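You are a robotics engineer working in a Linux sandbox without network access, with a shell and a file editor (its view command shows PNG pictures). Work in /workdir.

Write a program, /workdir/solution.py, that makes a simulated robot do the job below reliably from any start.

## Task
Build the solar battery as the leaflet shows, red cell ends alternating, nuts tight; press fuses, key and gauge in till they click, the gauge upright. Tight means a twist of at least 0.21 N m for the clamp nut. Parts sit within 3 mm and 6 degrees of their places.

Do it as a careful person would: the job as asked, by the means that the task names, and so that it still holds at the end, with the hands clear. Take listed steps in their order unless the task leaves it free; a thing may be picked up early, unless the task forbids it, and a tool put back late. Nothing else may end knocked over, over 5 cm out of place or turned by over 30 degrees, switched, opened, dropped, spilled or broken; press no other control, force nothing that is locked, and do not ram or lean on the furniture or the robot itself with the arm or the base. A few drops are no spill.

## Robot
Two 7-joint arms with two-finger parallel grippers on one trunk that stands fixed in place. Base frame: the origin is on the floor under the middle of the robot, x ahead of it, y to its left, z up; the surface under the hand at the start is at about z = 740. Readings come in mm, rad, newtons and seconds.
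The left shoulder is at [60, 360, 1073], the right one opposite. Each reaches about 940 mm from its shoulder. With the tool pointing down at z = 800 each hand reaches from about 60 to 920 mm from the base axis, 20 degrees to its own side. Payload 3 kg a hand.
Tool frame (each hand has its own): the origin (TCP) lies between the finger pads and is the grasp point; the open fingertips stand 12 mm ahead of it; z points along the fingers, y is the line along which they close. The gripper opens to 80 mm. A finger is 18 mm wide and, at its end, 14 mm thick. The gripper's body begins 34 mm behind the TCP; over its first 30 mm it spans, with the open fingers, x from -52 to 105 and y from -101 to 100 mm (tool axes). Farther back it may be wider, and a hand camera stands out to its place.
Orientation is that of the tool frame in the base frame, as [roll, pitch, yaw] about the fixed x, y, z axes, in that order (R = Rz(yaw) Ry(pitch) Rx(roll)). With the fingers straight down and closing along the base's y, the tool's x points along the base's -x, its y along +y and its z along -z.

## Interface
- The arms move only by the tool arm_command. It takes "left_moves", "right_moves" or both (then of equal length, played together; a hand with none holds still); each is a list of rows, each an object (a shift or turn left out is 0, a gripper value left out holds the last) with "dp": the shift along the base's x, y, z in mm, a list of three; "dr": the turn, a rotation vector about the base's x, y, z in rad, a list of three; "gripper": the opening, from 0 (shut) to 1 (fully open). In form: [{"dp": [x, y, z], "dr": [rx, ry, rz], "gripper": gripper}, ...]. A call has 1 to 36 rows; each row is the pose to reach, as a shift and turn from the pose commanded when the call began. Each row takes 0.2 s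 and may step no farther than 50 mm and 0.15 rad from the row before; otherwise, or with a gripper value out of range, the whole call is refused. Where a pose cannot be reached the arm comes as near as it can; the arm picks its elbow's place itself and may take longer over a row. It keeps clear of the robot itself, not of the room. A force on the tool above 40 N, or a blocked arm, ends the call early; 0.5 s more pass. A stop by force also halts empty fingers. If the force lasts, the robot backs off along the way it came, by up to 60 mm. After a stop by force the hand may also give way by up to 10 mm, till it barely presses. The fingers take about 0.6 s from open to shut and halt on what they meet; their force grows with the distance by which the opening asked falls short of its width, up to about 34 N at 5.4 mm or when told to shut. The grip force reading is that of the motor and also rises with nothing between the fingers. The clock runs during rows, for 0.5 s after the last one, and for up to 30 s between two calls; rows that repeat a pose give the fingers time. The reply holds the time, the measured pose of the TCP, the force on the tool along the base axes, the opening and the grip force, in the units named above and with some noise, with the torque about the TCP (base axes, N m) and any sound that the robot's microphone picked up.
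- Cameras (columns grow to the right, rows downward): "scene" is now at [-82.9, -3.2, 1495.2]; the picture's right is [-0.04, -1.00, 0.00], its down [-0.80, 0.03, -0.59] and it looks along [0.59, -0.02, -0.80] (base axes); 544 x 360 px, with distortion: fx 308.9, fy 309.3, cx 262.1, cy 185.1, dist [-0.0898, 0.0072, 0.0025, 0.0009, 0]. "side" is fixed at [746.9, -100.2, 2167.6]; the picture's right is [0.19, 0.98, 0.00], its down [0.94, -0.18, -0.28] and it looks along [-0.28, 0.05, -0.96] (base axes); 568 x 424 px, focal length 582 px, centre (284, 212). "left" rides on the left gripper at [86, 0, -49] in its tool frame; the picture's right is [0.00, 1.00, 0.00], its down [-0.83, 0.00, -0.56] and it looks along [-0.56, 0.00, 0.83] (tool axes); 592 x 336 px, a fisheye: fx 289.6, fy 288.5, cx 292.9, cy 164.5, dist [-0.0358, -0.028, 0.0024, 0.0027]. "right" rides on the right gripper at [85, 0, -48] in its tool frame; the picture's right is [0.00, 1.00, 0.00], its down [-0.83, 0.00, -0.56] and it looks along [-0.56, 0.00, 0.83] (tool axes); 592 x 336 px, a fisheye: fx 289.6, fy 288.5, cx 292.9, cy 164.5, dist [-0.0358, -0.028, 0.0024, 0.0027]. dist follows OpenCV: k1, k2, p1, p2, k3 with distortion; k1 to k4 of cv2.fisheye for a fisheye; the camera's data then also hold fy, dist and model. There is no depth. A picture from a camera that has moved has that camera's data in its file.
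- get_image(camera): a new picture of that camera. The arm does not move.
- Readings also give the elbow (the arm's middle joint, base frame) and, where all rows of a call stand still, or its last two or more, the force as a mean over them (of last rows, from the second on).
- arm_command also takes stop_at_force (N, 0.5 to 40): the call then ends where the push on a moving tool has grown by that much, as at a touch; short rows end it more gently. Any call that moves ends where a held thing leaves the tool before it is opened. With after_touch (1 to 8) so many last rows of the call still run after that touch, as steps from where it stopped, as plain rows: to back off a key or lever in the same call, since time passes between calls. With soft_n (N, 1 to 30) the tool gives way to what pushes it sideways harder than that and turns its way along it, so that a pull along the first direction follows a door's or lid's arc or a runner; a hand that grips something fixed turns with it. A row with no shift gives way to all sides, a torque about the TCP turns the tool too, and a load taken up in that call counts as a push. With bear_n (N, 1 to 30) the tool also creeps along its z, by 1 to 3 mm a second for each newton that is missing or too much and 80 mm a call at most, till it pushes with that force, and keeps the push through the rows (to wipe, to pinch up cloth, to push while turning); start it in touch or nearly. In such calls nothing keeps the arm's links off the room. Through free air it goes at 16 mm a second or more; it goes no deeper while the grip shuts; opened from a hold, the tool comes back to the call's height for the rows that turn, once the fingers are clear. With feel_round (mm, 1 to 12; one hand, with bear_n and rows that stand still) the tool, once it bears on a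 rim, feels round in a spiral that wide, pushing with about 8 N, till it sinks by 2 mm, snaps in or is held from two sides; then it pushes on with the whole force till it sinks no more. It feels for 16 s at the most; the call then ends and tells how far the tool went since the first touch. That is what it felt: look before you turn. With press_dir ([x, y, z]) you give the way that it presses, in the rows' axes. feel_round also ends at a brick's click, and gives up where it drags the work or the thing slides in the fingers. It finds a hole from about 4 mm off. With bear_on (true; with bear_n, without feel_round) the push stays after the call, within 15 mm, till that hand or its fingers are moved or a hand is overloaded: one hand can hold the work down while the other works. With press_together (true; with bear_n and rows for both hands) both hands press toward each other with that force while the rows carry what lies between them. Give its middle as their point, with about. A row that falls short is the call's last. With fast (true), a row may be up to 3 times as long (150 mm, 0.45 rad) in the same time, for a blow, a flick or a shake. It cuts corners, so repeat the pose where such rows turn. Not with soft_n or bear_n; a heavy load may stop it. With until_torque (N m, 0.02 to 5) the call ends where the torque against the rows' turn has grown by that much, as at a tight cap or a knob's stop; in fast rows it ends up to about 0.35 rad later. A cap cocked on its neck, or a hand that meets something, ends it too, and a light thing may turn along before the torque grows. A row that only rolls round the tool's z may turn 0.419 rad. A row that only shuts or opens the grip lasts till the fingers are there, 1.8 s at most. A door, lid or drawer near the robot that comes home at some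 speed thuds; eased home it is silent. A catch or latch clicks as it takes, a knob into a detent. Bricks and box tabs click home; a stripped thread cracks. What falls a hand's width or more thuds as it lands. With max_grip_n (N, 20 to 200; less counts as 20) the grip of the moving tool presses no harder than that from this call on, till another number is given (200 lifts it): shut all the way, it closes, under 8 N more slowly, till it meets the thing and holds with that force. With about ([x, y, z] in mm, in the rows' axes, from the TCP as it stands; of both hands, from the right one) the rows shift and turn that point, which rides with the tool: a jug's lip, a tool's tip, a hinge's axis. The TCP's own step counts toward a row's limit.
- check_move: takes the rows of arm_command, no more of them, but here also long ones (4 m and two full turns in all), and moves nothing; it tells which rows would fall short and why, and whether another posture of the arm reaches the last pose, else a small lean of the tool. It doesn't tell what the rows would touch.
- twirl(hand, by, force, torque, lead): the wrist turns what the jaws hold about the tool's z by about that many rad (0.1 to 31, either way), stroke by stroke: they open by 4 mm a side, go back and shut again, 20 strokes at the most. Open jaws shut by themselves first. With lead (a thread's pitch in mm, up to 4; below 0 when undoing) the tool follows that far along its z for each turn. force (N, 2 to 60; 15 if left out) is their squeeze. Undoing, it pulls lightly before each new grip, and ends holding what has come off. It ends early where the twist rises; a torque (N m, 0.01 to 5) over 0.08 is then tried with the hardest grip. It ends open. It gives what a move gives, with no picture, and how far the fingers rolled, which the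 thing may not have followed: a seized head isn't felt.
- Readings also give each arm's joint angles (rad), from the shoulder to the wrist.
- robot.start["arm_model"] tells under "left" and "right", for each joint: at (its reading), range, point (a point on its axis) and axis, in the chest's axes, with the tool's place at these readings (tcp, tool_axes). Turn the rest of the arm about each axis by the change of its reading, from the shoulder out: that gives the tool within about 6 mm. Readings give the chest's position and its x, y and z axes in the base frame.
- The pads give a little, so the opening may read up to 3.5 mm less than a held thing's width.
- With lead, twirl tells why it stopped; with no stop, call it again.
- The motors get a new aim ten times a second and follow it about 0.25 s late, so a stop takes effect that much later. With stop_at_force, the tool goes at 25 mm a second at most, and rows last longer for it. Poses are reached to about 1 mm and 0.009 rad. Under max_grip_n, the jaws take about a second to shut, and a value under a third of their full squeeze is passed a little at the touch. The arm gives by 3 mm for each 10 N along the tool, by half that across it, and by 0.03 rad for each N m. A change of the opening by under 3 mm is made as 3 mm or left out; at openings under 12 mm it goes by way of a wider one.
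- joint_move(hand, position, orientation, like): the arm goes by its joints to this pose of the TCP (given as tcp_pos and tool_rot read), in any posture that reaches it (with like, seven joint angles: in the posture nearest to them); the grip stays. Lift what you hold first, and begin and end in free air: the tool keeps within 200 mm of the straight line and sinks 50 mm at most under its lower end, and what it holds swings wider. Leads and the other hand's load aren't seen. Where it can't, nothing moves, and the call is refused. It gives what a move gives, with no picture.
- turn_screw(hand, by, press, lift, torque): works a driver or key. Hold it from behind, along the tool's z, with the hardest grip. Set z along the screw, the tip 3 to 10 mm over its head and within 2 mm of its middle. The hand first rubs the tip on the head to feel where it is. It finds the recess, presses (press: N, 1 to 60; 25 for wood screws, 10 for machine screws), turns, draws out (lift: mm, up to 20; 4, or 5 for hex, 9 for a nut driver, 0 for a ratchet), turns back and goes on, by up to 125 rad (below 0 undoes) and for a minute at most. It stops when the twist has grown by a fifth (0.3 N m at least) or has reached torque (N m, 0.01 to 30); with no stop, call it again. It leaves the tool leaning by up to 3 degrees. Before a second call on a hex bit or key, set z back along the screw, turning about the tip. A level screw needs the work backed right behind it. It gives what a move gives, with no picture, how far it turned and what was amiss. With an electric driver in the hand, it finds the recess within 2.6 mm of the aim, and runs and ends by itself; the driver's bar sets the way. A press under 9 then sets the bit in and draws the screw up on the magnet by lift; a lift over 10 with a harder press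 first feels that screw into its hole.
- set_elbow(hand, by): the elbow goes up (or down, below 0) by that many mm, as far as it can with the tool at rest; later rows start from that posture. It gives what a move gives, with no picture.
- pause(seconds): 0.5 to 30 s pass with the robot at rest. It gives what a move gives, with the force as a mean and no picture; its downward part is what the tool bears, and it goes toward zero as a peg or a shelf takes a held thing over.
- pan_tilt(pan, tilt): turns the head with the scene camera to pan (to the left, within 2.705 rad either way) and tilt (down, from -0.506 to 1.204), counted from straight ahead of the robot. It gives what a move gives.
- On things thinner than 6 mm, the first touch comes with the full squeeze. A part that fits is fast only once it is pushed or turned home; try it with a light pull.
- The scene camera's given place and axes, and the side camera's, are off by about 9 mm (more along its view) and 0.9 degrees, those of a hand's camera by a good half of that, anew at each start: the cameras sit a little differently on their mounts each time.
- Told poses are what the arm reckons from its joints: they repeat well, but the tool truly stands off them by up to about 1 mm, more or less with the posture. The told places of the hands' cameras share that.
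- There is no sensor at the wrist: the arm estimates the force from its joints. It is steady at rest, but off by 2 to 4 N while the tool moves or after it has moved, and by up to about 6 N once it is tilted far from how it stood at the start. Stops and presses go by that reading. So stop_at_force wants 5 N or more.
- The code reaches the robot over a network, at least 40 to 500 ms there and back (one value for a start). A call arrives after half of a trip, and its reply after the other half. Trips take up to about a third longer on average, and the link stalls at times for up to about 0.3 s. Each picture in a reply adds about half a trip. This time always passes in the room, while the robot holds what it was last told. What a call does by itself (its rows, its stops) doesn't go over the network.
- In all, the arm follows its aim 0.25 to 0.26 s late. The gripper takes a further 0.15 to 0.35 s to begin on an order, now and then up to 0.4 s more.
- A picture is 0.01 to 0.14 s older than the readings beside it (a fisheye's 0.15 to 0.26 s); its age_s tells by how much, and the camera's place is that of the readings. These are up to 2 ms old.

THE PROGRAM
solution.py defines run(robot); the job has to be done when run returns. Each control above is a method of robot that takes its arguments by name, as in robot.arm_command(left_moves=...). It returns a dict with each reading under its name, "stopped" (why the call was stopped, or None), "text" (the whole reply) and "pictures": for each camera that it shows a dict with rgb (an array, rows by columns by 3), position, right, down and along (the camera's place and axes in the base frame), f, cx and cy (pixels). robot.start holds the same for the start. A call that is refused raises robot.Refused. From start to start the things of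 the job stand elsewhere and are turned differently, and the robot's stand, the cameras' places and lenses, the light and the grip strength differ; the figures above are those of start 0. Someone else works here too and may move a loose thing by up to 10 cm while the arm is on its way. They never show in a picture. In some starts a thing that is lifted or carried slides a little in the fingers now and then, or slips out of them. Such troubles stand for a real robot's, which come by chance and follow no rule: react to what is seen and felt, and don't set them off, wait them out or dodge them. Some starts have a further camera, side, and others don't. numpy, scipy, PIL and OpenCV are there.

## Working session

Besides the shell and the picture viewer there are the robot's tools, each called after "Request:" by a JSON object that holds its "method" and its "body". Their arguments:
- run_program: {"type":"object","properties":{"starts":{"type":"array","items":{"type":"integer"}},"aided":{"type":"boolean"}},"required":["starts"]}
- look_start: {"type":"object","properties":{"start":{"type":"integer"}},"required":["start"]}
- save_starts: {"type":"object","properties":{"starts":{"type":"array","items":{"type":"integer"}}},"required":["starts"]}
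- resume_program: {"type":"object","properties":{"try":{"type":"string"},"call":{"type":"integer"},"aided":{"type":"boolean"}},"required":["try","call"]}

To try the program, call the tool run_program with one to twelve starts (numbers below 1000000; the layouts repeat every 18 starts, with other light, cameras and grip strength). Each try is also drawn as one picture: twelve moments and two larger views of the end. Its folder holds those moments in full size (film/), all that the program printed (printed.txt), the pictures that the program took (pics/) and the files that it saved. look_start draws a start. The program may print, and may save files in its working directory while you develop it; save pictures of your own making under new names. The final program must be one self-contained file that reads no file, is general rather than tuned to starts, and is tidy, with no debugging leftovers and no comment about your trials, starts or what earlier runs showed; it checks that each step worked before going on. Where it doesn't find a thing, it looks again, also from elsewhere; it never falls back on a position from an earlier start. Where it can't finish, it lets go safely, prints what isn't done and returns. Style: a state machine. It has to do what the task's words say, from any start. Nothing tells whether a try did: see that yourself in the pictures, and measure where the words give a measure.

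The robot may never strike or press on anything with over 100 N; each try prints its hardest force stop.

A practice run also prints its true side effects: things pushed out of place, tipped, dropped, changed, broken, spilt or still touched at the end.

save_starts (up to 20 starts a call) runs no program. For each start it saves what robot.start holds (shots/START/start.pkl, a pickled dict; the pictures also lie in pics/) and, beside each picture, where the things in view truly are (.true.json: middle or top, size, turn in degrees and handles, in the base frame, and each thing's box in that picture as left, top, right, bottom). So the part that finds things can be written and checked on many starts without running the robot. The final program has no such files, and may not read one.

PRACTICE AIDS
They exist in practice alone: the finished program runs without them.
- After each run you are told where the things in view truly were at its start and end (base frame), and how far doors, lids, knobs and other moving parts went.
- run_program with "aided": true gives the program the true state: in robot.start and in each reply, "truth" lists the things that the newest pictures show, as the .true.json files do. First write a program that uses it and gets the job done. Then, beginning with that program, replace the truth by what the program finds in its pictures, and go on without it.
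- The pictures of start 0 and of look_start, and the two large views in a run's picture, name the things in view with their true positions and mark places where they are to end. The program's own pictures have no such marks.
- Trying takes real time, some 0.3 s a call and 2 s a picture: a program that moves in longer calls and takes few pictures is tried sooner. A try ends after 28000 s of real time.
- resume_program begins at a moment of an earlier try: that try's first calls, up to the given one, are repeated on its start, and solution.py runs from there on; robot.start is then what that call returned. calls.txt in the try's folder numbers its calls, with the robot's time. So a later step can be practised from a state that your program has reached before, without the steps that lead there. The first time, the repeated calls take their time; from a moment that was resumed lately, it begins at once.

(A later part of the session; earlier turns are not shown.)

```bash
cd /workdir && cat src/g_finder.py
```

```text
# ---------------------------------------------------------------- finding things

CHART_STEP = 5.0
CHART_X, CHART_Y = np.arange(150, 1000, CHART_STEP), np.arange(-750, 850, CHART_STEP)
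LOOKALIKES = {"red": {"red", "orange"}, "orange": {"red", "orange", "wood", "brass"}, "blue": {"blue"},
              "yellow": {"yellow", "lime", "brass"}, "lime": {"yellow", "lime"}}


class Chart:
    """What a set of views shows on the table beside the known things."""

    def __init__(self, views, things, on_table=None):
        self.views, self.things = views, list(things)
        self.open = [~view.covered(things) for view in views]
        self.on_table = self.table_top() if on_table is None else on_table

    def greenness(self):
        """For each point of the chart, how much it looks like the table, and how well it is seen."""
        found = self.votes(lattice(CHART_X, CHART_Y, [TABLE_Z]), [COLOURS.index("table")], self.open)
        return [chart.reshape(len(CHART_X), -1) for chart in found]

    def table_top(self):
        """Which points of the chart are on the table and not behind the leaflet."""
        points = lattice(CHART_X, CHART_Y, [TABLE_Z])
        green = points[ndimage.binary_opening(self.greenness()[0] > 0.6, iterations=2).ravel(), :2]
        outline = ConvexHull(green, qhull_options="QJ").equations if len(green) > 3 else np.array([[0, 0, 1.0]])
        on_table = (points[:, :2] @ outline[:, :2].T + outline[:, 2]).max(1) < -3
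        for leaflet in (thing for thing in self.things if thing.shape is LEAFLET):
            local = apply(inv(leaflet.T), points)
            on_table &= (local[:, 2] > 0) | (np.abs(local[:, 1]) > LEAFLET.high[1] + 8)
        return on_table

    def clutter(self):
        """Which points of the chart are taken up by things that are too broad for parts."""
        green, weight = self.greenness()
        core = ndimage.distance_transform_edt((green < 0.35) & (weight > 0.5) & self.on_table.reshape(green.shape))
        return ndimage.binary_dilation(core * CHART_STEP > 40, iterations=12).ravel()

    def votes(self, points, paints, masks):
        """How far the views agree that the points have one of these colours, and the weight of the views at each point."""
        total, weight = np.zeros(len(points)), np.full(len(points), 0.2)
        for view, unexplained in zip(self.views, masks):
            distance = length(points - view.eye)
            near = np.flatnonzero(distance < 520)
            pixels = view.project(points[near])
            index = view.index(pixels)
            share = view.inside(pixels) * unexplained[index] * np.minimum(300 / distance[near], 1.5) ** 2
            total[near] += share * np.max([view.colours[paint][index] for paint in paints], 0) / 255
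            weight[near] += share
        return total / weight, weight

    def spots(self, shape, rest, count, masks):
        """The places at which the views show most of the shape's colours."""
        lying = apply(resting(shape, rest, np.zeros(3), TABLE_Z), shape.hull)
        extent = np.ptp(lying, axis=0)
        points = lattice(CHART_X, CHART_Y, [TABLE_Z + max(0.6 * extent[2], extent[2] - 40)])
        painted = np.bincount(shape.paint, shape.area, len(COLOURS)) * [colour != "metal" for colour in COLOURS]
        chart = self.votes(points, np.flatnonzero(painted > 0.05 * shape.area.sum()), masks)[0].reshape(len(CHART_X), -1)
        inner, outer = (ndimage.gaussian_filter(chart, size / CHART_STEP).ravel()
                        for size in (0.25 * extent[:2].min(), 0.8 * extent[:2].max()))
        chart = (inner - outer) * self.on_table
        found, least = [], max(0.15, 0.35 * chart.max())
        while len(found) < count and chart.max() > least:
            found.append(points[chart.argmax()])
            chart[length(points - found[-1]) < 6 + 0.6 * extent[:2].max()] = 0
        return found

    def near(self, point):
        return best_views(self.views, point, self.things, 4) or self.views[-4:]

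    def standing(self, shape, count):
        """Candidates for things of a shape that stand on the table as they usually do."""
        return [examine(shape, shape.rests[0], at, TABLE_Z, near, self.things)
                for at in self.spots(shape, shape.rests[0], count + (2 if shape.radius > 50 else 4), self.open)
                if (near := best_views(self.views, at, self.things, 4))]

    def tumbled(self, shape, count):
        """Candidates for things of a shape that lie any way: also on other things, or propped up by them."""
        masks = [~view.covered(self.things, LOOKALIKES.get(shape.colour)) for view in self.views]
        found = []
        for k, rest in enumerate(shape.rests):
            for at in self.spots(shape, rest, count + 2, masks):
                top = level_at(at, self.things)
                levels = {TABLE_Z, top} | ({TABLE_Z + RACK_FLOOR} if shape is INSULATOR and k == 0 and top > TABLE_Z else set())
                for level in levels:
                    found.append(examine(shape, rest, at, level, self.near([*at[:2], top + 10]), self.things))
                    found[-1].quality -= 0.04 * (k > 0)
        found.sort(key=lambda thing: -thing.quality)
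        if found and found[min(count, len(found)) - 1].quality < 0.75:
            found += [propped(thing, self.near(thing.middle + 10 * Z), self.things) for thing in found[:count + 5]]
        return found

    def take(self, pool, wanted, least=0.5):
        """Adds the best of the candidates to the known things, as far as they are wanted and there is room for them."""
        wanted, found = list(wanted), []
        for thing in sorted(pool, key=lambda thing: -thing.quality):
            if thing.quality > least and thing.shape in wanted and not any(overlap(thing, t) for t in self.things + found):
                wanted.remove(thing.shape)
                found.append(thing)
        self.things += found
        self.open = [was & ~view.covered(found) for was, view in zip(self.open, self.views)]

    def find(self, wanted):
        self.take([thing for shape, count in Counter(wanted).items() for thing in self.standing(shape, count)], wanted)

    def find_again(self, wanted, guesses):
        """Finds things that may lie any way. guesses are things as they may well be."""
        pool = [settled(guess, self.near(guess.middle + guess.shape.radius * Z), self.things)
                for guess in guesses if guess.shape in wanted]
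        self.take(pool + [thing for shape, count in Counter(wanted).items() for thing in self.tumbled(shape, count)], wanted)


def best_views(views, point, things, count):
    """The nearest views that show a point, from different sides."""
    point = np.asarray(point)
    showing = [view for view in views if view.sees(point[None], things)[0] and view.inside(view.project(point), 12)]
    chosen = []
    while showing and len(chosen) < count:
        chosen.append(min(showing, key=lambda view: length(view.eye - point) * (1 + sum(
            0.5 * ramp(angle(view.eye - point, other.eye - point), 0.5, 0) for other in chosen))))
        showing.remove(chosen[-1])
    return chosen


def judged(shape, T, views, things):
    """The thing at this pose, with how well the views bear it out, from 0 to 1."""
    good, covered = colour_match(shape, T, views, things)
    match, count = edge_match(shape, T, views, things)
    return Thing(shape, T, quality=math.sqrt(good[0] / (covered + 20) * match * count / (count + 6)))


def turns_of(shape, rest, step):
    """The turns about the vertical that give the shape, in this rest, a different look."""
    upright = abs(rest[2, 2]) > 0.99
    if upright and not shape.folds:
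        return [0.0]
    return np.arange(0, 2 * PI / (shape.folds if upright else 1) - 1e-6, step)


def examine(shape, rest, at, level, views, things):
    """The shape at the pose near a place that suits the views best, when it lies in this rest."""
    step, radius = float(np.clip(9 / shape.radius, 0.08, PI / 10)), float(np.clip(0.7 * shape.radius, 12, 70))
    rough = sorted(placements(shape, rest, at, level, views, things, radius, turns_of(shape, rest, step)),
                   key=lambda placement: -placement[0])
    rival = next((T for _, T in rough if length(rotvec(T @ inv(rough[0][1]))) > 1), None)
    found = []
    for T in [rough[0][1]] + [rival] * (rival is not None):
        reach = np.arange(-3, 3.1) * max(1.0, radius / 15)
        turns = np.arange(-3, 4) * step / 2 if len(rough) > 1 else [0.0]
        T = snapped(shape, T, views, things, lattice(reach, reach, [0]), turns)
        found.append(judged(shape, fit(shape, T, views, STANDING, things, (3, 2, 2, 1.5)), views, things))
    return max(found, key=lambda thing: thing.quality)


def settled(guess, views, things):
    """The thing at the pose near a guess, or a little over it, that suits the views best."""
    shifts = lattice(*[np.arange(-4, 4.1, 2)] * 2, np.arange(-2, 13, 2))
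    T = snapped(guess.shape, guess.T, views, things, shifts, [0.0])
    thing = judged(guess.shape, fit(guess.shape, T, views, Leeway((3, 3, 3), (0.05, 0.05, 0.1)), things), views, things)
    return replace(thing, fitted=guess.fitted, quality=thing.quality + 0.03)


def propped(rough, views, things):
    """The thing at the pose, tilted any way from a rough one, that suits the views best."""
    shape, T = rough.shape, rough.T
    for turn, axis in itertools.product((0.4, 0.3, 0.2, 0.15, 0.1), (X, Y, Z)):
        shifts = lattice(*[np.arange(-2, 3) * turn * shape.radius / 4] * 3)
        poses = [turned(T, axis * turn * k, apply(T, shape.middle)) for k in (0, -1, 1)]
        scores = np.array([2 * good - covered for good, covered in (colour_match(shape, P, views, things, shifts) for P in poses)])
        best, shift = np.unravel_index((scores - 0.01 * abs(scores.max()) * length(shifts)).argmax(), scores.shape)
        T = shifted(poses[best], shifts[shift])
    T = fit(shape, fit(shape, T, views, LOOSE, things), views, LOOSE, things)
    if shape is INSULATOR and T[2, 2] < 0:
        T = turned(T, T[:3, 0] * PI, apply(T, shape.middle))
    if not shape.folds and abs(T[2, 2]) < 0.9:
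        T = T @ pose(axes=rot(Z * math.atan2(-T[2, 1], -T[2, 0])))
    thing = judged(shape, T, views, things)
    return replace(thing, quality=thing.quality - 0.07 - 0.05 * max(0, TABLE_Z - 1.5 - foot_of(thing)))


def is_gone(thing, view, others):
    """Whether the view shows the bare table where the thing should be."""
    points, paints = apply(thing.T, thinned(thing.shape.skin, 200)), thinned(thing.shape.paint, 200)
    seen, pixels = view.sees(points, others), view.project(points)
    bare = view.likeness(pixels, COLOURS.index("table")) - view.likeness(pixels, paints)
    return seen.mean() > 0.5 and bare[seen].mean() > 0.7


def in_fingers(part, tool, view):
    """A held part's pose: between the pads as before, unless the view shows that it has slid down."""
    shape, closing = part.shape, tool[:3, 1]
    firm = fit(shape, part.T, [view], Leeway((0.3, 1, 0.05), (0.002, 0.002, 0.002), tool[:3, :3]), (), (5, 3, 2, 1.5, 1.5))
    fall = unit(closing * closing[2] - Z)
    shifts = np.outer(np.arange(2, 12.1), fall)
    poses = [turned(firm, closing * turn, tool[:3, 3]) for turn in (0, -0.03, 0.03, -0.06, 0.06)]
    scores = np.array([ridge_match(shape, T, [view], (), shifts) for T in poses])
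    turn, shift = np.unravel_index(scores.argmax(), scores.shape)
    leeway = Leeway((0.3, 1, 2), (0.002, 0.02, 0.002), np.array([np.cross(closing, fall), closing, fall]).T)
    slid = fit(shape, shifted(poses[turn], shifts[shift]), [view], leeway, (), (3, 2, 1.5, 1.5))
    drop = pose_error(shape, slid, firm)[:3] @ fall
    gain = judged(shape, slid, [view], ()).quality - judged(shape, firm, [view], ()).quality
    note("in hand", getattr(view, "n", 0), pose_error(shape, inv(tool) @ firm, inv(tool) @ part.T)[:3].round(1), "slid", pose_error(shape, inv(tool) @ slid, inv(tool) @ firm)[[0, 2]].round(1), np.degrees(pose_error(shape, inv(tool) @ slid, inv(tool) @ firm)[4]).round(1), drop, judged(shape, firm, [view], ()).quality, gain, "SLID" * bool(drop > 2 and gain > 0.15))
    return slid if drop > 2 and gain > 0.15 else firm


def overlap(a, b):
    """Whether two things can't both be where they seem to be."""
    if a.fitted and (b.fitted or b.shape is CASE) or (a.shape, b.shape) == (INSULATOR, RACK) and a.upright:
        return False
    return things_gap(a, b) < -3 or length(a.middle - b.middle) < 0.5 * np.min([t.shape.high - t.shape.low for t in (a, b)]) + 6


def find_leaflet(views, case):
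    """The leaflet, which leans back behind the case."""
    T = resting(LEAFLET, LEAFLET.rests[0], apply(case.T, [245, 0, 0]), TABLE_Z)
    views = sorted(views, key=lambda view: -view.sees(apply(T, LEAFLET.skin[::9])).sum())[:8]
    for step in (20, 8):
        shifts = lattice([0], np.arange(-6, 7) * step, [0])
        T = shifted(T, shifts[colour_match(LEAFLET, T, views, [case], shifts)[0].argmax()])
        T = snapped(LEAFLET, T, views, [case], lattice(*[np.arange(-7, 8) * 3] * 2, [0]), np.arange(-4, 5) * step / 500)
    return judged(LEAFLET, fit(LEAFLET, T, views, STANDING, [case]), views, [case])


def dial_ink(x, y):
    """How much red, green and blue the print takes from the gauge's dial: ticks, needle and lettering."""
    radius, bearing = np.hypot(x + 2.4, y), np.arctan2(y, x + 2.4)
    ticks = sum(ramp(radius * np.abs(bearing - tick), 1.8, 0) for tick in np.linspace(-PI / 3, PI / 3, 9))
    ticks, red = ticks * band(radius, 9.6, 11.2, 12.8, 14.4), bearing > 0.65
    black = (ramp(radius * np.abs(wrap(bearing - PI / 3)), 1.8, 0) * ramp(radius, 11, 9.4)
             + 0.5 * band(x, -10.3, -8.8, -7, -5.5) * ramp(np.abs(y), 7.6, 6.1))
    return black[..., None] + ticks[..., None] * np.where(red[..., None], [-0.5, 1.5, 1.5], [1.3, 0.2, 1.1])


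def dial_upward(T, views, things):
    """The gauge's pose turned so that x points up its dial: to the middle of the scale, away from the lettering."""
    turns = np.radians(np.arange(360))
    bearing, radius = np.meshgrid(turns, np.arange(2, 14, 0.5), indexing="ij")
    face = np.stack([radius * np.cos(bearing), radius * np.sin(bearing), np.full(radius.shape, GAUGE.high[2])], -1)
    ink, score = np.fft.rfft(dial_ink(face[..., 0], face[..., 1]), axis=0).conj(), np.zeros(len(turns))
    for view in views:
        seen = view.sees(apply(T, face.reshape(-1, 3)), things).reshape(radius.shape)
        if seen.mean() > 0.6:
            matches, eye = [], apply(inv(T), view.eye) - GAUGE.high * Z
            for shift in lattice(*[np.arange(-1.2, 1.3, 0.4)] * 2, [0]):
                colours = view.sample(view.project(apply(T, face + shift)))
                dark = 1 - colours / np.percentile(colours[seen], 80, axis=0)
                dark = (dark - dark[seen].mean(0)) * (seen * radius)[..., None]
                matches.append(np.fft.irfft(np.sum(ink * np.fft.rfft(dark, axis=0), (1, 2))))
            score += np.max(matches, 0) * eye[2] ** 2 / length(eye) ** 3
    return T @ pose(axes=rot(Z * turns[score.argmax()]))
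```

```bash
cd /workdir && cat src/j_job.py
```

```text
# ---------------------------------------------------------------- the job

SURVEY_SPOTS = [(-200, 400), (-40, 400), (130, 400), (130, 140), (-40, 140), (-200, 140)]
CASE_VIEWS = [(290, 0.9, 0.55), (290, 0.0, 0.7), (270, -1.2, 0.35), (250, -2.5, 0.2)]
HEAD_TURNS = [(0.0, 0.9), (0.0, 1.1), (0.3, 0.9), (-0.3, 0.9), (0.0, 0.7)]
NEAR = Leeway((6, 6, 2), (0.01, 0.01, 0.15))
UNSTEADY = Leeway((4, 4, 4), (0.05, 0.05, 0.05))
SIGHTED = Leeway((4, 4, 2), (0.004, 0.004, 0.03))
HALF_TURN = pose(axes=rot(Z * PI))
MOST_TROUBLES, MOST_PLANS = 8, 20
SEATED_TWIST, LAST_TURN = 0.25, 0.26


class Job(Mover):
    """The state machine. Each state is a method that returns the next one.

    views are those of the work in hand. lost are the things that have to be looked for, as they were last known.
    case_checked tells whether the case has been looked for since a part was last taken up or let go.
    """

    def __init__(self, robot):
        super().__init__(robot)
        self.steps, self.views, self.lost = leaflet_steps(), [], []
        self.step = self.steps[0]
        self.plan = self.on_table = None
        self.case_checked = False

    def run(self, state):
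        while state:
            try:
                state = state()
            except (Trouble, self.robot.Refused) as trouble:
                print(f"{self.step.shape.name}: {trouble}")
                self.step.troubles += 1
                beyond = self.step.troubles - MOST_TROUBLES
                state = self.recover if beyond < 3 else self.give_up if beyond == 3 else None
        left = [step.shape.name for step in self.steps if not step.part]
        print("not done: " + ", ".join(left) if left else "the battery is built")

    # ------------------------------------------------------------ knowing where things are

    def find_case(self):
        picture = self.robot.start["pictures"]["scene"]
        if self.step.troubles:
            for arm in self.arms:
                self.park(arm, 250)
            pan, tilt = HEAD_TURNS[(self.step.troubles - 1) % len(HEAD_TURNS)]
            self.robot.pan_tilt(pan=pan, tilt=tilt)
            picture = self.robot.get_image(camera="scene")["pictures"]["scene"]
        T = find_case(View(picture, Lens()))
        if T is None:
            raise Trouble("the case is not to be seen")
        self.case = Thing(CASE, pose([*T[:2, 3], TABLE_Z], rot(Z * heading(T))))
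        behind = Shape("room for the leaflet", [box(300, 600, (0, 4), "white")], step=10)
        self.things = [self.case, Thing(behind, self.case.T @ pose([225, 0, 130], LEAFLET.rests[0]))]
        return self.survey

    def look_over_table(self, arm):
        yaws = np.roll([0, -0.5 * arm.side, 0.5 * arm.side], self.step.troubles)
        views = [self.look_at(arm, apply(self.case.T, [x, arm.side * y, 0]), 300, yaws, (0.15, 0.35, 0.55, 0.75))
                 for x, y in SURVEY_SPOTS]
        return [view for view in views if view]

    def survey(self):
        views = []
        for arm in self.arms:
            own = self.look_over_table(arm)
            own += [self.look_at(arm, apply(self.case.T, [-40, 0, 35]), distance, arm.side * yaw * np.array([1, 0.8, 0.6]),
                                 (lean, lean + 0.2, lean - 0.2)) for distance, yaw, lean in CASE_VIEWS]
            own = [view for view in own if view]
            self.case.T = calibrate_on_case(arm.lens, own[-7:])
            views += own
        self.case.T = fit(CASE, shifted(self.case.T, Z * (TABLE_Z - self.case.T[2, 3])), views, STANDING, reaches=(3, 2, 1.5))
        chart = Chart(views, [self.case, find_leaflet(views, self.case)])
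        chart.find([PRESSURE_PLATE, FULL_RACK, BLOCK] + [CELL] * 4)
        chart.find([LINK] * 3 + [GAUGE, KEY, NUT, NUT, *FUSES.values()])
        chart.find(list(TERMINALS.values()))
        self.things, self.on_table = chart.things, chart.on_table & ~chart.clutter()
        for thing in list(self.things):
            if thing.shape is FULL_RACK:
                thing.shape = RACK
                self.things += [Thing(INSULATOR, thing.T @ pose([0, y, RACK_FLOOR])) for y in RACK_Y]
        self.discover(views)
        return self.choose

    def missing(self):
        wanted = Counter([RACK, BLOCK] + [step.shape for step in self.steps])
        return list((wanted - Counter(thing.shape for thing in self.things)).elements())

    def discover(self, views):
        """Adds the missing things that the views show, however they lie."""
        if views and self.missing():
            chart, step = Chart(views, self.things, self.on_table), self.step
            chart.find([shape for shape in self.missing() if not shape.grips])
            guesses = [Thing(step.shape, self.case.T @ step.place @ turn, fitted=True) for turn in (np.eye(4), HALF_TURN)]
            chart.find_again([shape for shape in self.missing() if shape.grips], self.lost + guesses)
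            self.things += [replace(thing, fitted=False) for thing in chart.things[len(self.things):]]
        self.lost = [thing for thing in self.lost if thing.shape in self.missing()]
        for gauge in (thing for thing in self.things if thing.shape is GAUGE and thing.upright and not thing.fitted):
            others = self.around(gauge)
            if near := best_views(views, apply(gauge.T, GAUGE.high * Z), others, 4):
                gauge.T = dial_upward(gauge.T, near, others)

    def lose(self, thing):
        self.things.remove(thing)
        self.lost.append(thing)

    def look_round(self, spot, arm):
        """Views of a spot from three sides."""
        turn = (0.0, 0.5, -0.5)[self.step.troubles % 3]
        views = [self.look_at(arm, spot, 270, yaw + turn + np.array([0, 0.4, -0.4]), (0.45, 0.25, 0.05)) for yaw in (-1.3, 0, 1.3)]
        return [view for view in views if view]

    def search(self):
        views = []
        for thing in self.lost:
            if thing in self.lost:
                level = level_at(thing.middle, self.around())
                spot = np.r_[thing.middle[:2], min(thing.middle[2], level + thing.shape.radius)]
                views += self.look_round(spot, min(self.arms, key=lambda arm: abs(length((spot - arm.pivots[0])[:2]) - 520)))
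                self.discover(views)
        for arm in self.arms:
            if self.lost or self.step.shape in self.missing():
                views += self.look_over_table(arm)
                self.discover(views)
        if self.step.shape in self.missing():
            raise Trouble("it is nowhere to be seen")
        self.lost = []
        return self.choose

    def follow_case(self):
        """Looks from farther off where the case stands now. What is fitted to it has gone along."""
        arm, fitted = self.plan.holds[-1].arm, [thing for thing in self.things if thing.fitted]
        spot = (self.case.middle + self.plan.target[:3, 3]) / 2
        views, loose, found = self.look_round(spot, arm), self.around(self.case, *fitted), []
        for guess in [self.case, *Chart(views, loose, self.on_table).standing(CASE, 1)] if views else ():
            others = loose + [Thing(thing.shape, guess.T @ inv(self.case.T) @ thing.T) for thing in fitted]
            found.append(judged(CASE, fit(CASE, guess.T, views, STANDING, others), views, others))
        best = max(found, key=lambda case: case.quality, default=self.case)
        note("follow", pose_error(CASE, best.T, self.case.T), [round(case.quality, 2) for case in found])
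        if best.quality > 0.5:
            move = best.T @ inv(self.case.T)
            self.plan.target = move @ self.plan.target
            for thing in [self.case, *fitted]:
                thing.T = move @ thing.T
        self.views, self.case_checked = self.views + views, True
        return self.carry if arm.held else self.check

    def sighted(self, part, leeway, least=0.5):
        """Fits the part to the views. Tells whether the newest ones bear it out."""
        others, found = self.around(part), []
        for turn in (0, -0.16, 0.16):
            T = fit(part.shape, turned(part.T, Z * turn, part.middle), self.views, leeway, others, (6, 5, 4, 3, 2, 2, 1.5))
            found.append((judged(part.shape, T, self.views[-2:], others).quality - 0.2 * abs(turn), T))
        quality, T = max(found, key=lambda candidate: candidate[0])
        if quality < least:
            return False
        part.T = dial_upward(T, self.views, others) if part.shape is GAUGE and part in self.around() and part.upright else T
        return True

    def sight(self, arm, part, leeway, least=0.5):
        """Takes another view of a part before the hand goes on to it, and sees that its neighbours are where they were."""
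        self.views.append(self.look(arm))
        gone = [] if self.step.troubles > 1 else [
            thing for thing in self.around(part, self.case) if not thing.fitted and thing.shape is not LEAFLET
            and length(thing.middle - arm.T[:3, 3]) < 280 and is_gone(thing, self.views[-1], self.around(thing))]
        for thing in gone:
            self.lose(thing)
        if gone or not self.sighted(part, leeway, least):
            raise Trouble(f"the {(gone or [part])[0].shape.name} is not where it was")

    def watch(self, arm):
        """Looks how the part sits in the hand. Returns the view."""
        part, view = arm.held, self.look(arm)
        if arm.has_lost():
            raise Trouble(f"the {part.shape.name} has slipped out of the hand")
        part.T = in_fingers(part, arm.T, view)
        arm.in_hand = inv(arm.T) @ part.T
        return view

    def case_in_view(self):
        """The case's pose as the views show it, and whether they fail to bear that out."""
        others = [thing for thing in self.things if thing is not self.case]
        frame = fit(CASE, self.case.T, self.views, SIGHTED, others, (5, 4, 3, 2, 2, 1.5))
        match, count = edge_match(CASE, frame, self.views, others)
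        note("case", pose_error(CASE, frame, self.case.T)[:3], match, count)
        return frame, match < 0.36 and count > 120

    def seat(self):
        """The step's place, as the views show it."""
        frame = self.case_in_view()[0]
        seat = frame @ inv(self.case.T) @ self.plan.target
        if self.step.shape is LINK or self.step.shape in TERMINALS.values():
            posts = []
            for cell in (thing for thing in self.things if thing.shape is CELL):
                if abs(apply(inv(self.case.T), cell.middle)[1] - self.step.place[1, 3]) < 33:
                    T = fit(CELL, frame @ inv(self.case.T) @ cell.T, self.views, Leeway((1, 1, 1), (0.01, 0.01, 0.02)),
                            [thing for thing in self.things if thing is not cell], (4, 3, 2, 2, 1.5))
                    both = apply(T, [(x, 0, WASHER_TOP) for x in (-POST_X, POST_X)])
                    posts.append(both[length(both - seat[:3, 3]).argmin()])
            seat = pose(np.mean(posts, 0), seat[:3, :3])
        return seat

    def at_place(self, shape, T):
        """Whether a thing of this shape and pose is the step's part, at or over its place."""
        return shape is self.step.shape and length((T - self.case.T @ self.step.place)[:2, 3]) < 4

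    # ------------------------------------------------------------ taking a part

    def choose(self):
        todo = [step for step in self.steps if not step.part]
        if not todo or todo[0].troubles >= MOST_TROUBLES or todo[0].plans >= MOST_PLANS:
            return self.finish
        self.step, self.plan = todo[0], None
        if self.lost or self.step.shape in self.missing():
            return self.search
        self.step.plans += 1
        self.plan = next(filter(None, (next_plan(self.arms, self.things, self.step, self.case, self.on_table, caution)
                                       for caution in range(min(2 * self.step.bumps, 4), -1, -2))), None)
        if not self.plan:
            self.lose(next(thing for thing in self.things if thing.shape is self.step.shape and not thing.fitted))
            raise Trouble("no hand can take it to its place")
        return self.approach

    def widest(self, arm, T, width, least=LEAST_PLAY):
        """How far the fingers can open round the plan's part where it has this width."""
        plays = [play for play in (9, 6, 4) if self.room_for(arm, T, width + 2 * play, self.plan.part) >= 1]
        return min(width + 2 * max([least, *plays]), FULL_OPENING)

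    def approach(self):
        part, hold = self.plan.part, self.plan.holds[0]
        planned, self.views = part.T, []
        opening = self.widest(hold.arm, part.T @ hold.grip.T, hold.grip.width)
        if not self.go(hold.arm, [shifted(part.T @ hold.grip.T, Z * HOVER)], opening):
            raise Trouble(f"there is no way to the {part.shape.name}")
        self.sight(hold.arm, part, NEAR)
        off = pose_error(part.shape, part.T, planned)
        return self.grasp if length(off[:3]) < 6 and length(off[3:]) < 0.2 else self.choose

    def close_in(self, hold, part, leeway, lowest):
        """Lets the open hand down round a part, looking at it on the way, and shuts the fingers."""
        arm, grip = hold.arm, hold.grip
        arm.line(shifted(part.T @ grip.T, Z * 40))
        self.sight(arm, part, leeway)
        goal = part.T @ grip.T
        goal[2, 3] = max(goal[2, 3], lowest)
        arm.line(shifted(goal, Z * 32))
        if arm.touch(goal, 8, 4.5):
            self.step.bumps += 1
            raise Trouble(f"the {arm.name} hand met something on its way to the {part.shape.name}")
        self.sight(arm, part, leeway, 0.3)
        arm.grip = grip
        arm.fingers(0)
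        if arm.has_lost() or arm.opening > grip.width + 1.5:
            raise Trouble(f"the fingers did not close on the {part.shape.name}")
        arm.held, arm.in_hand = part, squared(inv(arm.T) @ part.T, grip)
        part.T, self.case_checked = arm.T @ arm.in_hand, False

    def grasp(self):
        part, hold = self.plan.part, self.plan.holds[0]
        level = max(TABLE_Z, foot_of(part))
        self.close_in(hold, part, NEAR, (part.T @ hold.grip.T)[2, 3] + level - foot_of(part) - 0.5)
        if self.step.ending == "screw" and self.at_place(part.shape, part.T):
            return self.tighten
        self.watch(hold.arm)
        hold.arm.line(shifted(hold.arm.T, Z * HOVER), shift=25)
        return self.hand_over if len(self.plan.holds) > 1 else self.carry

    def hand_over(self):
        part, (first, second) = self.plan.part, self.plan.holds
        giver, taker, self.views = first.arm, second.arm, []
        if not self.go(giver, [self.plan.meeting @ inv(giver.in_hand)]):
            raise Trouble("there is no way to the meeting place")
        self.watch(giver)
        goal = part.T @ second.grip.T
        if not self.go(taker, [shifted(goal, Z * 90)], self.widest(taker, goal, second.grip.width, 5)):
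            raise Trouble("there is no way to the meeting place")
        self.sight(taker, part, UNSTEADY)
        self.close_in(second, part, UNSTEADY, TABLE_Z)
        giver.held = None
        giver.fingers(first.grip.width + 10)
        giver.line(giver.T @ pose(-Z * 70), shift=20)
        self.watch(taker)
        self.park(giver, giver.side * self.case.T[1, 3] + 120)
        return self.carry

    # ------------------------------------------------------------ setting it down

    def carry(self):
        arm, part = self.plan.holds[-1].arm, self.plan.part
        fitting = self.at_place(part.shape, self.plan.target)
        if not self.go(arm, [shifted(self.plan.target @ inv(arm.in_hand), Z * (70 + self.step.entry * fitting))]):
            raise Trouble(f"there is no way to the place of the {part.shape.name}")
        self.views = [self.watch(arm)]
        if not fitting:
            return self.put_down
        in_doubt = self.step.troubles > 1 or self.case_in_view()[1]
        return self.follow_case if in_doubt and not self.case_checked else self.insert

    def put_down(self):
        arm, part = self.plan.holds[-1].arm, self.plan.part
        goal = self.plan.target @ inv(arm.in_hand)
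        arm.line(shifted(goal, Z * 30), shift=25)
        if not arm.touch(shifted(goal, Z * 8), 6, 4.5):
            arm.touch(shifted(goal, -Z * 6), 6, 1.5)
        self.release(arm)
        part.T = shifted(self.plan.target, (part.T - self.plan.target)[:3, 3] * [1, 1, 0])
        if arm.grip.rough or not self.sighted(part, NEAR, 0.6):
            self.lose(part)
        return self.choose

    def release(self, arm):
        """Lets go and rises, with a view from down there and one from above."""
        arm.held, self.case_checked = None, False
        arm.fingers(self.widest(arm, arm.T, arm.grip.width))
        self.views = [self.look(arm)]
        arm.line(shifted(arm.T, Z * 75), shift=20)
        self.views.append(self.look(arm))

    def insert(self):
        arm, step = self.plan.holds[-1].arm, self.step
        arm.line(shifted(self.seat() @ inv(arm.in_hand), Z * (step.entry + 18)), shift=25)
        self.views.append(self.watch(arm))
        goal, clicks = self.seat() @ inv(arm.in_hand), arm.clicks

        def height():
            return arm.T[2, 3] - goal[2, 3]

        arm.line(shifted(goal, Z * (step.entry + 6)))
        arm.touch(shifted(goal, -Z * 8), 7, 2)
        note("sunk", arm.T[:3, 3] - goal[:3, 3], arm.force)
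        if height() > step.entry - 4 and arm.clicks == clicks:
            arm.press(10, 3, feel_round=3 + min(step.troubles, 2))
            note("felt", arm.T[:3, 3] - goal[:3, 3], arm.force)
            if height() > step.entry - 3 and arm.clicks == clicks:
                raise Trouble("it does not go in")
        if step.ending == "screw":
            return self.tighten
        if step.ending == "click" or height() > 4:
            arm.press(28 if step.ending == "click" else 12)
            note("pressed", arm.T[:3, 3] - goal[:3, 3], arm.force)
        if step.ending == "click" and arm.clicks == clicks:
            raise Trouble("it does not click")
        self.release(arm)
        return self.check

    def tighten(self):
        """Runs the nut down till it has twice been felt to bear, and then gives it a last turn with the hardest grip."""
        arm, nut = self.plan.holds[-1].arm, self.plan.part
        centre = np.r_[arm.T[:2, 3], (self.plan.target @ inv(arm.in_hand))[2, 3] + 2.5]
        arm.held, nut.T, stops = None, self.plan.target, 0
        for _ in range(7):
            stops += arm.twirl(22, SEATED_TWIST)
            note("twirl", stops, arm.T[:3, 3] - centre)
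            arm.line(pose(centre, rot(Z * yaw_and_tilt(arm.unwound(LAST_TURN + 0.3))[0]) @ DOWN))
            if stops == 2:
                arm.wring(LAST_TURN)
                self.release(arm)
                return self.check
        raise Trouble("it does not come tight")

    def fault(self):
        """What the views show to be wrong with the part that was just fitted, or None."""
        shape, others, seat = self.step.shape, self.around(self.plan.part), self.seat()
        T = fit(shape, seat, self.views, Leeway((3, 3, 3), (0.05, 0.05, 0.05)), others)
        if shape is GAUGE:
            T = dial_upward(T, self.views, others)
        off, quality = pose_error(shape, T, seat), judged(shape, T, self.views, others).quality
        note("check", off[:3], np.degrees(off[3:]).round(1), quality)
        if quality < 0.42 or np.any(np.abs(off) > [3.5, 3.5, 3.5, 0.11, 0.11, 0.09]):
            return "it does not sit in its place"
        if shape.folds == 1 and judged(shape, T @ HALF_TURN, self.views, others).quality > quality:
            return "it is the wrong way round"
        return None

    def check(self):
        """A part that seems amiss gets a second look before it is taken out again."""
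        if fault := self.fault():
            if not self.case_checked:
                return self.follow_case
            raise Trouble(fault)
        self.step.part = part = self.plan.part
        part.T, part.fitted = self.plan.target, True
        return self.choose

    # ------------------------------------------------------------ when something went wrong

    def recover(self):
        """Frees the hands. A part that is still held is put down, any other one is looked for."""
        plan, self.plan = self.plan, None
        if plan:
            self.step.setbacks.update(hold.grip for hold in plan.holds)
        for arm in self.arms:
            if arm.held and arm.has_lost():
                arm.held = None
            if not arm.held and arm.grip and arm.opening < arm.grip.width + 3:
                arm.fingers(arm.grip.width + 6)
        if plan and plan.part in self.around():
            self.lose(plan.part)
        for arm in sorted(self.arms, key=lambda arm: arm.T[2, 2]):
            self.draw_back(arm)
        for arm in self.arms:
            if arm.held:
                self.plan = Planner(self.arms, self.around(), Counter()).unload(arm, self.on_table)
                return self.carry
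        return self.find_case if self.on_table is None else self.choose

    def draw_back(self, arm):
        """Takes the hand up out of tight places, or back if it lies level."""
        way = Z if arm.T[2, 2] < -0.7 else -arm.T[:3, 2]
        tight = self.room_for(arm, arm.T, arm.opening) < FAR
        goal = self.cruising(arm, shifted(arm.unwound(0.15), 70 * way * tight), 0)
        if not np.allclose(goal, arm.T):
            arm.line(goal, shift=20)

    def give_up(self):
        """Sets down what is still held right where the hand is."""
        for arm in self.arms:
            if arm.held:
                arm.touch(shifted(arm.T, Z * (TABLE_Z - 5 - foot_of(arm.held))), 6, 5)
                arm.held = None
                arm.fingers(arm.grip.width + 8)
                arm.play(between(arm.T, shifted(arm.T, Z * 100), shift=20))
        return self.finish

    def finish(self):
        for arm in self.arms:
            self.park(arm, 100)


def squared(in_hand, grip):
    """A part's pose in the hand once the pads have turned it square and pushed it to the middle."""
    in_hand = turned(in_hand, swing(in_hand[:3, :3] @ grip.T[:3, 1], Y), apply(in_hand, grip.T[:3, 3]))
    return shifted(in_hand, -Y * apply(in_hand, grip.T[:3, 3])[1])


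def run(robot):
    job = Job(robot)
    job.run(job.find_case)
```

```bash
cd /workdir && cat src/e_arm.py src/f_room.py src/h_motion.py
```

```text
# ---------------------------------------------------------------- an arm

ROW_SHIFT, ROW_TURN, MOST_ROWS = 45.0, 0.135, 36
WRIST_RADIUS, GIVE = 62.0, 0.33


def yaw_and_tilt(T):
    """A tool's orientation as a turn about the vertical from DOWN, followed by a tilt."""
    tilt = swing(-Z, T[:3, 2])
    return heading(rot(-tilt) @ T[:3, :3] @ DOWN), tilt


def between(A, B, winding=0, shift=ROW_SHIFT, turn=ROW_TURN):
    """Evenly spaced tool poses after A up to B; winding adds full turns about the vertical."""
    (yaw_a, tilt_a), (yaw_b, tilt_b) = yaw_and_tilt(A), yaw_and_tilt(B)
    yaw, way = wrap(yaw_b - yaw_a) + 2 * PI * winding, B[:3, 3] - A[:3, 3]
    lean = max(length(tilt_a), length(tilt_b))
    swept = math.hypot(yaw, length(tilt_b - tilt_a)) * (1 + 0.25 * lean)
    n = max(1, math.ceil(length(way) / shift), math.ceil(swept / turn))
    return [pose(A[:3, 3] + way * t, rot(tilt_a + (tilt_b - tilt_a) * t) @ rot(Z * (yaw_a + yaw * t)) @ DOWN)
            for t in np.arange(1, n + 1) / n]


class Arm:
    def __init__(self, robot, name):
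        self.robot, self.name, self.side = robot, name, 1 if name == "left" else -1
        model = robot.start["arm_model"][name]
        chest = pose(robot.start["chest position"], np.array(robot.start["chest axes"]).T)
        self.zero, self.limits = np.array(model["at"]), np.array(model["range"])
        self.pivots, self.axes = apply(chest, model["point"]), unit(model["axis"]) @ chest[:3, :3].T
        self.home = chest @ pose(model["tcp"], np.array(model["tool_axes"]).T)
        self.lens = Lens()
        self.held = self.grip = self.in_hand = None
        self.clicks = 0
        self.read(robot.start)
        ready = pose([460, 360 * self.side, 1075], DOWN)
        course = self.course(self.joints, self.T, ready)
        self.ready = (course[1], ready) if course else (self.joints, self.T)

    def read(self, reply):
        own = {key[len(self.name) + 1:]: value for key, value in reply.items() if key.startswith(self.name + "_")}
        self.T = pose(own["tcp_pos"], Rotation.from_euler("xyz", own["tool_rot"]).as_matrix())
        self.joints, self.opening = np.array(own["joint angles"]), own["grip_width"]
        self.force, self.torque = np.array(own["contact_force"]), np.array(own["torque"])
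        self.text = reply["text"]
        self.clicks += any(line.startswith("heard") and ("snap" in line or "click" in line) for line in self.text.split("\n"))
        if self.held:
            self.held.T = self.T @ self.in_hand

    def chain(self, joints):
        """The tool's pose at these joint angles, a point on each joint's axis, and the axes."""
        R, at, pivots, axes = np.eye(3), np.zeros(3), [], []
        for pivot, axis, turn in zip(self.pivots, self.axes, joints - self.zero):
            pivots.append(R @ pivot + at)
            axes.append(R @ axis)
            R = R @ rot(axis * turn)
            at = pivots[-1] - R @ pivot
        return pose(at, R) @ self.home, np.array(pivots), np.array(axes)

    def wrist(self, joints):
        """The middles of balls that hold the wrist and the near half of the forearm."""
        T, pivots, axes = self.chain(joints)
        crank = np.linspace(pivots[5], apply(T, -Z * 215), 3)
        forearm = np.linspace(pivots[5], (pivots[5] + pivots[3]) / 2, 5)
        return np.vstack([crank, forearm + 45 * axes[5], forearm - 45 * axes[5]])

    def follow(self, joints, poses):
        """The joint angles after moving through the poses, or None if one is out of comfortable reach."""
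        spare = np.array([0.15, 0.15, 0.15, 0.08, 0.15, 0.1, 0.25])
        low, high = np.minimum(self.limits[:, 0] + spare, joints), np.maximum(self.limits[:, 1] - spare, joints)
        low[3] = min(0.6, joints[3])
        for goal in poses:
            for _ in range(8):
                T, pivots, axes = self.chain(joints)
                error = np.r_[(goal[:3, 3] - T[:3, 3]) / 300, cv2.Rodrigues(goal[:3, :3] @ T[:3, :3].T)[0][:, 0]]
                if length(error) < 0.01:
                    break
                jacobian = np.hstack([np.cross(axes, T[:3, 3] - pivots) / 300, axes]).T
                step = jacobian.T @ np.linalg.solve(jacobian @ jacobian.T + 0.002 * np.eye(6), error)
                joints = np.clip(joints + step, low, high)
            else:
                return None
        return joints

    def course(self, joints, A, B):
        """The winding by which the tool gets from A to B, and the joint angles there; None if there is no way."""
        turn = wrap(yaw_and_tilt(B)[0] - yaw_and_tilt(A)[0])
        for winding in (0, -int(np.sign(turn))):
            wrist = joints[6] + self.side * (turn + 2 * PI * winding)
            if self.limits[6, 0] - 1.5 < wrist < self.limits[6, 1] + 1.5:
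                there = self.follow(joints, between(A, B, winding, 150, 0.5))
                if there is not None:
                    return winding, there
        return None

    def play(self, poses, opening=None, **options):
        """Moves through the poses. Returns why the robot stopped early, or None."""
        while poses:
            turns = np.cumsum([length(rotvec(b @ inv(a))) for a, b in zip([self.T] + poses, poses)])
            n = min(MOST_ROWS, int(np.searchsorted(turns, 3.0)))
            rows = [{"dp": (T[:3, 3] - self.T[:3, 3]).tolist(), "dr": rotvec(T @ inv(self.T)).tolist()} for T in poses[:n]]
            if opening is not None:
                rows[0]["gripper"] = float(np.clip(opening / FULL_OPENING, 0, 1))
            reply = self.robot.arm_command(**{self.name + "_moves": rows}, **options)
            self.read(reply)
            if reply["stopped"] or "out of reach" in self.text:
                return reply["stopped"] or "out of reach"
            poses = poses[n:] and between(self.T, poses[n]) + poses[n + 1:]
        return None

    def travel(self, poses, opening=None):
        """Moves through free air and comes to rest."""
        stopped = self.play(poses + poses[-1:], opening)
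        if stopped or length(self.T[:3, 3] - poses[-1][:3, 3]) > 12:
            raise Trouble(f"the {self.name} arm was stopped: {stopped or 'it fell short'}")

    def line(self, goal, opening=None, shift=ROW_SHIFT):
        self.travel(between(self.T, goal, shift=shift), opening)

    def usual_posture(self):
        """The joint angles that the planner expects at the tool's pose, if the arm has drifted away from them."""
        course = self.course(*self.ready, self.T)
        return course[1] if course and np.abs(course[1] - self.joints).max() > 0.35 else None

    def take_posture(self, joints, T):
        """Goes by the joints to a pose, in the posture nearest to these angles, if the robot allows it."""
        orientation = Rotation.from_matrix(T[:3, :3]).as_euler("xyz")
        with suppress(self.robot.Refused):
            self.read(self.robot.joint_move(hand=self.name, position=T[:3, 3].tolist(),
                                            orientation=orientation.tolist(), like=joints.tolist()))

    def unwound(self, spare):
        """The tool's pose, rolled as far as it takes to have the last joint that far from its ends."""
        roll = np.clip(self.joints[6], self.limits[6, 0] + spare, self.limits[6, 1] - spare) - self.joints[6]
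        return turned(self.T, self.chain(self.joints)[2][6] * roll, self.T[:3, 3])

    def fingers(self, opening):
        """Opens or shuts the fingers and waits for them."""
        self.play([self.T] * 3, opening)

    def touch(self, goal, force, step):
        """Goes slowly to a goal, or till it touches something. Tells whether it did."""
        return bool(self.play(between(self.T, goal, shift=step) + [goal], stop_at_force=force))

    def press(self, force, rows=6, **options):
        """Pushes straight down with a force, and eases off again."""
        self.play([self.T] * rows, bear_n=force, press_dir=[0, 0, -1], **options)
        self.play([shifted(self.T, Z * GIVE * max(0.0, self.force[2] - 2))] * 2)

    def twirl(self, by, torque):
        """Screws down what stands between the fingers. Tells whether the torque was reached."""
        reply = self.robot.twirl(hand=self.name, by=by, force=20, torque=torque, lead=PITCH)
        self.read(reply)
        return "torque asked" in (reply["stopped"] or "")

    def wring(self, by):
        """Grips as hard as it can and screws down by a further angle."""
        self.fingers(0)
        self.play([turned(self.T, -Z * turn, self.T[:3, 3]) for turn in [*fenced(0, by, 0.04), by]])

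    def has_lost(self):
        """Whether the fingers have closed over the place of what they held."""
        return self.opening < (4 if self.grip.rough else self.grip.width - 5)


# ---------------------------------------------------------------- room to move

FAR = 20.0


def gap_to(thing, points, margins=0.0):
    """How far the points stay from a thing beyond their margins, up to FAR."""
    local, shape = apply(inv(thing.T), points), thing.shape
    margins = np.broadcast_to(margins, len(points))
    near = np.all(np.abs(local - shape.middle) < shape.high - shape.middle + FAR + margins[:, None], 1)
    return (shape.distance(local[near]) - margins[near]).min(initial=FAR) if near.any() else FAR


def things_gap(a, b):
    if length(a.middle - b.middle) > a.shape.radius + b.shape.radius + FAR:
        return FAR
    return min(gap_to(q, apply(p.T, p.shape.hull)) for p, q in ((a, b), (b, a)))


def clearance(T, opening, things):
    """The spare room of a hand amid the things and over the table; below 0 the pose is too tight."""
    points = hand_points(T, opening)
    low, high = points.min(0) - FAR, points.max(0) + FAR
    least = min(FAR, (points[:, 2] - TABLE_Z - HAND_MARGINS).min() + 6) if low[2] + FAR > TABLE_Z + 0.5 else -FAR
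    for thing in things:
        middle, radius = thing.middle, thing.shape.radius
        if least > -8 and np.all((middle + radius > low) & (middle - radius < high)):
            under = points[:, 2] < middle[2] + radius + FAR
            least = min(least, gap_to(thing, points[under], HAND_MARGINS[under]))
    return least


def hands_clearance(A, opening_a, B, opening_b):
    """The spare room between two hands."""
    points, least = hand_points(A, opening_a), FAR
    for hull in HAND:
        local = apply(inv(hull.placed(B, opening_b)), points)
        near = length(local - hull.middle) < hull.radius + FAR
        least = (hull.distance(local[near]) - np.maximum(HAND_MARGINS[near], hull.margin)).min(initial=least)
    return least


def wrist_clearance(arm, joints, things):
    """The spare room of an arm's wrist and forearm."""
    points = arm.wrist(joints)
    return min([points[:, 2].min() - TABLE_Z - WRIST_RADIUS] + [gap_to(thing, points, WRIST_RADIUS) for thing in things])


def top_of(thing):
    return apply(thing.T, thing.shape.hull)[:, 2].max()


def foot_of(thing):
    return apply(thing.T, thing.shape.hull)[:, 2].min()


def level_at(point, things):
    """The height of whatever is under a point."""
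    level = TABLE_Z
    for thing in things:
        start, way = apply(inv(thing.T), [*point[:2], 2000]), -thing.T[2, :3]
        for solid in thing.shape.solids:
            enter, leave = solid.span(start, way)
            if leave > enter:
                level = max(level, 2000 - enter)
    return level


# ---------------------------------------------------------------- moving and looking

CRUISE_Z = TABLE_Z + 180
ELBOW_ROOM, FARTHEST_ASIDE = 370.0, 760.0


def camera_pose(target, distance, yaw, lean):
    """The tool pose whose camera looks at the target, leaning that far from straight down."""
    axes = rot(Z * yaw) @ rot(Y * (CAMERA_PITCH - lean)) @ DOWN
    return pose(target - axes @ (distance * CAMERA_AXIS + CAMERA_PLACE), axes)


class Mover:
    """Both arms amid the known things."""

    def __init__(self, robot):
        self.robot = robot
        self.arms = [Arm(robot, "right"), Arm(robot, "left")]
        self.case, self.things = None, []

    def other(self, arm):
        return self.arms[arm is self.arms[0]]

    def around(self, *excepted):
        """The things that stand somewhere, but for these."""
        held = [arm.held for arm in self.arms]
        return [thing for thing in self.things if thing not in excepted and thing not in held]

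    def room_for(self, arm, T, opening, *excepted):
        """The spare room of the hand, with what it holds, at a pose."""
        things, other = self.around(*excepted), self.other(arm)
        least = clearance(T, opening, things)
        if arm.held:
            carried = Thing(arm.held.shape, T @ arm.in_hand)
            least = min([least] + [things_gap(carried, thing) for thing in things])
        if length(T[:3, 3] - other.T[:3, 3]) < 550:
            least = min(least, hands_clearance(T, opening, other.T, other.opening))
        return least

    def admits(self, arm, T, opening):
        return stretch(arm, T) < 20 and self.room_for(arm, T, opening) >= 0

    def cruising(self, arm, T, extra):
        """The pose raised, if need be, till the hand and what it holds pass over all but the leaflet."""
        low = hand_points(T, arm.opening)[:, 2].min()
        if arm.held:
            low = min(low, foot_of(Thing(arm.held.shape, T @ arm.in_hand)))
        return shifted(T, Z * max(0.0, CRUISE_Z + extra - low))

    def ways(self, arm, goal):
        """Lists of stops on the way to the goal, the safest first."""
        for extra in (0, 50, 120):
            over_here, over_there = self.cruising(arm, arm.T, extra), self.cruising(arm, goal, extra)
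            yield [over_here, over_there, goal]
            yield [over_here, shifted(over_here, -X * (70 + extra)), shifted(over_there, -X * (70 + extra)), over_there, goal]
            level = pose([450, (arm.T[1, 3] + goal[1, 3]) / 2, max(1000, over_here[2, 3], over_there[2, 3])], DOWN)
            yield [over_here, level, over_there, goal]
        yield from ([over_there, goal], [over_here, goal], [level, over_there, goal], [over_here, level, goal], [level, goal])

    def route(self, arm, goal, opening):
        """The poses up, across and down to the goal; None if no way is clear and in reach."""
        needed = min(12, self.room_for(arm, arm.T, arm.opening), self.room_for(arm, goal, opening)) - 2
        for stops in self.ways(arm, goal) if self.admits(arm, goal, opening) else ():
            poses, joints, at = [], arm.joints, arm.T
            for stop in stops:
                course = arm.course(joints, at, stop)
                if course is None:
                    break
                if not np.allclose(stop, at):
                    poses += between(at, stop, course[0])
                    if stop is not goal and length(stop[:3, 3] - at[:3, 3]) > 60:
                        poses.append(stop)
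                joints, at = course[1], stop
            else:
                if wrist_clearance(arm, joints, self.around()) >= 0 and all(
                        self.room_for(arm, T, opening if T[2, 3] > arm.T[2, 3] else arm.opening) >= needed for T in poses):
                    return poses or [goal]
        return None

    def reach(self, arm, goals, opening=None):
        """Goes to the first of the goals to which there is a way, if need be from the ready posture. Tells whether it did."""
        width = arm.opening if opening is None else opening
        for afresh in (False, True):
            if afresh:
                goals = [goal for goal in goals if self.admits(arm, goal, width) and arm.course(*arm.ready, goal)]
                if goals:
                    self.get_ready(arm)
            if poses := next(filter(None, (self.route(arm, goal, width) for goal in goals)), None):
                arm.travel(poses, opening)
                return True
        return False

    def get_ready(self, arm):
        """Brings the arm to the pose and posture from which the planner reckons."""
        joints, T = arm.ready
        arm.travel(self.route(arm, T, arm.opening) or between(arm.T, self.cruising(arm, arm.T, 130)))
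        if np.abs(joints - arm.joints).max() > 0.3:
            arm.take_posture(joints, T)

    def go(self, arm, goals, opening=None):
        """Like reach, once the other arm is out of the way."""
        other = self.other(arm)
        farthest = max(other.side * T[1, 3] for T in (arm.T, goals[0]))
        if not other.held and other.side * other.T[1, 3] < min(farthest + ELBOW_ROOM, FARTHEST_ASIDE) - 5:
            self.park(other, max(farthest, other.side * self.case.T[1, 3] + 120))
        self.straighten(arm)
        return self.reach(arm, goals, opening)

    def straighten(self, arm):
        """The elbow creeps round as the arm works; this brings it back, with the empty hand well clear of all."""
        if not arm.held and arm.usual_posture() is not None:
            high = self.cruising(arm, arm.T, 50)
            if self.room_for(arm, high, arm.opening) >= FAR and arm.follow(arm.joints, [high]) is not None:
                arm.line(high)
                if (joints := arm.usual_posture()) is not None:
                    arm.take_posture(joints, arm.T)

    def park(self, arm, farthest):
        """Takes the arm aside, so that the other one can come that far over to its side."""
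        aside = arm.side * np.clip(farthest + ELBOW_ROOM, 330, FARTHEST_ASIDE)
        places = itertools.product((420, 520), (1080, 1000), (0, -0.8 * arm.side))
        if not self.reach(arm, [pose([x, aside, z], rot(Z * yaw) @ DOWN) for x, z, yaw in places]):
            raise Trouble(f"the {arm.name} arm finds no way aside")
        self.straighten(arm)

    def look(self, arm):
        """A view from the hand's camera. Its place is reckoned from the tool's, so that the two agree."""
        picture = self.robot.get_image(camera=arm.name)["pictures"][arm.name]
        return View(dict(picture, position=apply(arm.T, CAMERA_PLACE)), arm.lens, [(a.T, a.opening) for a in self.arms])

    def look_at(self, arm, target, distance, yaws, leans):
        """A view of the target from the first pose that can be had, or None."""
        goals = [camera_pose(target, distance, yaw, lean) for yaw in yaws for lean in leans]
        return self.look(arm) if self.go(arm, goals) else None
```

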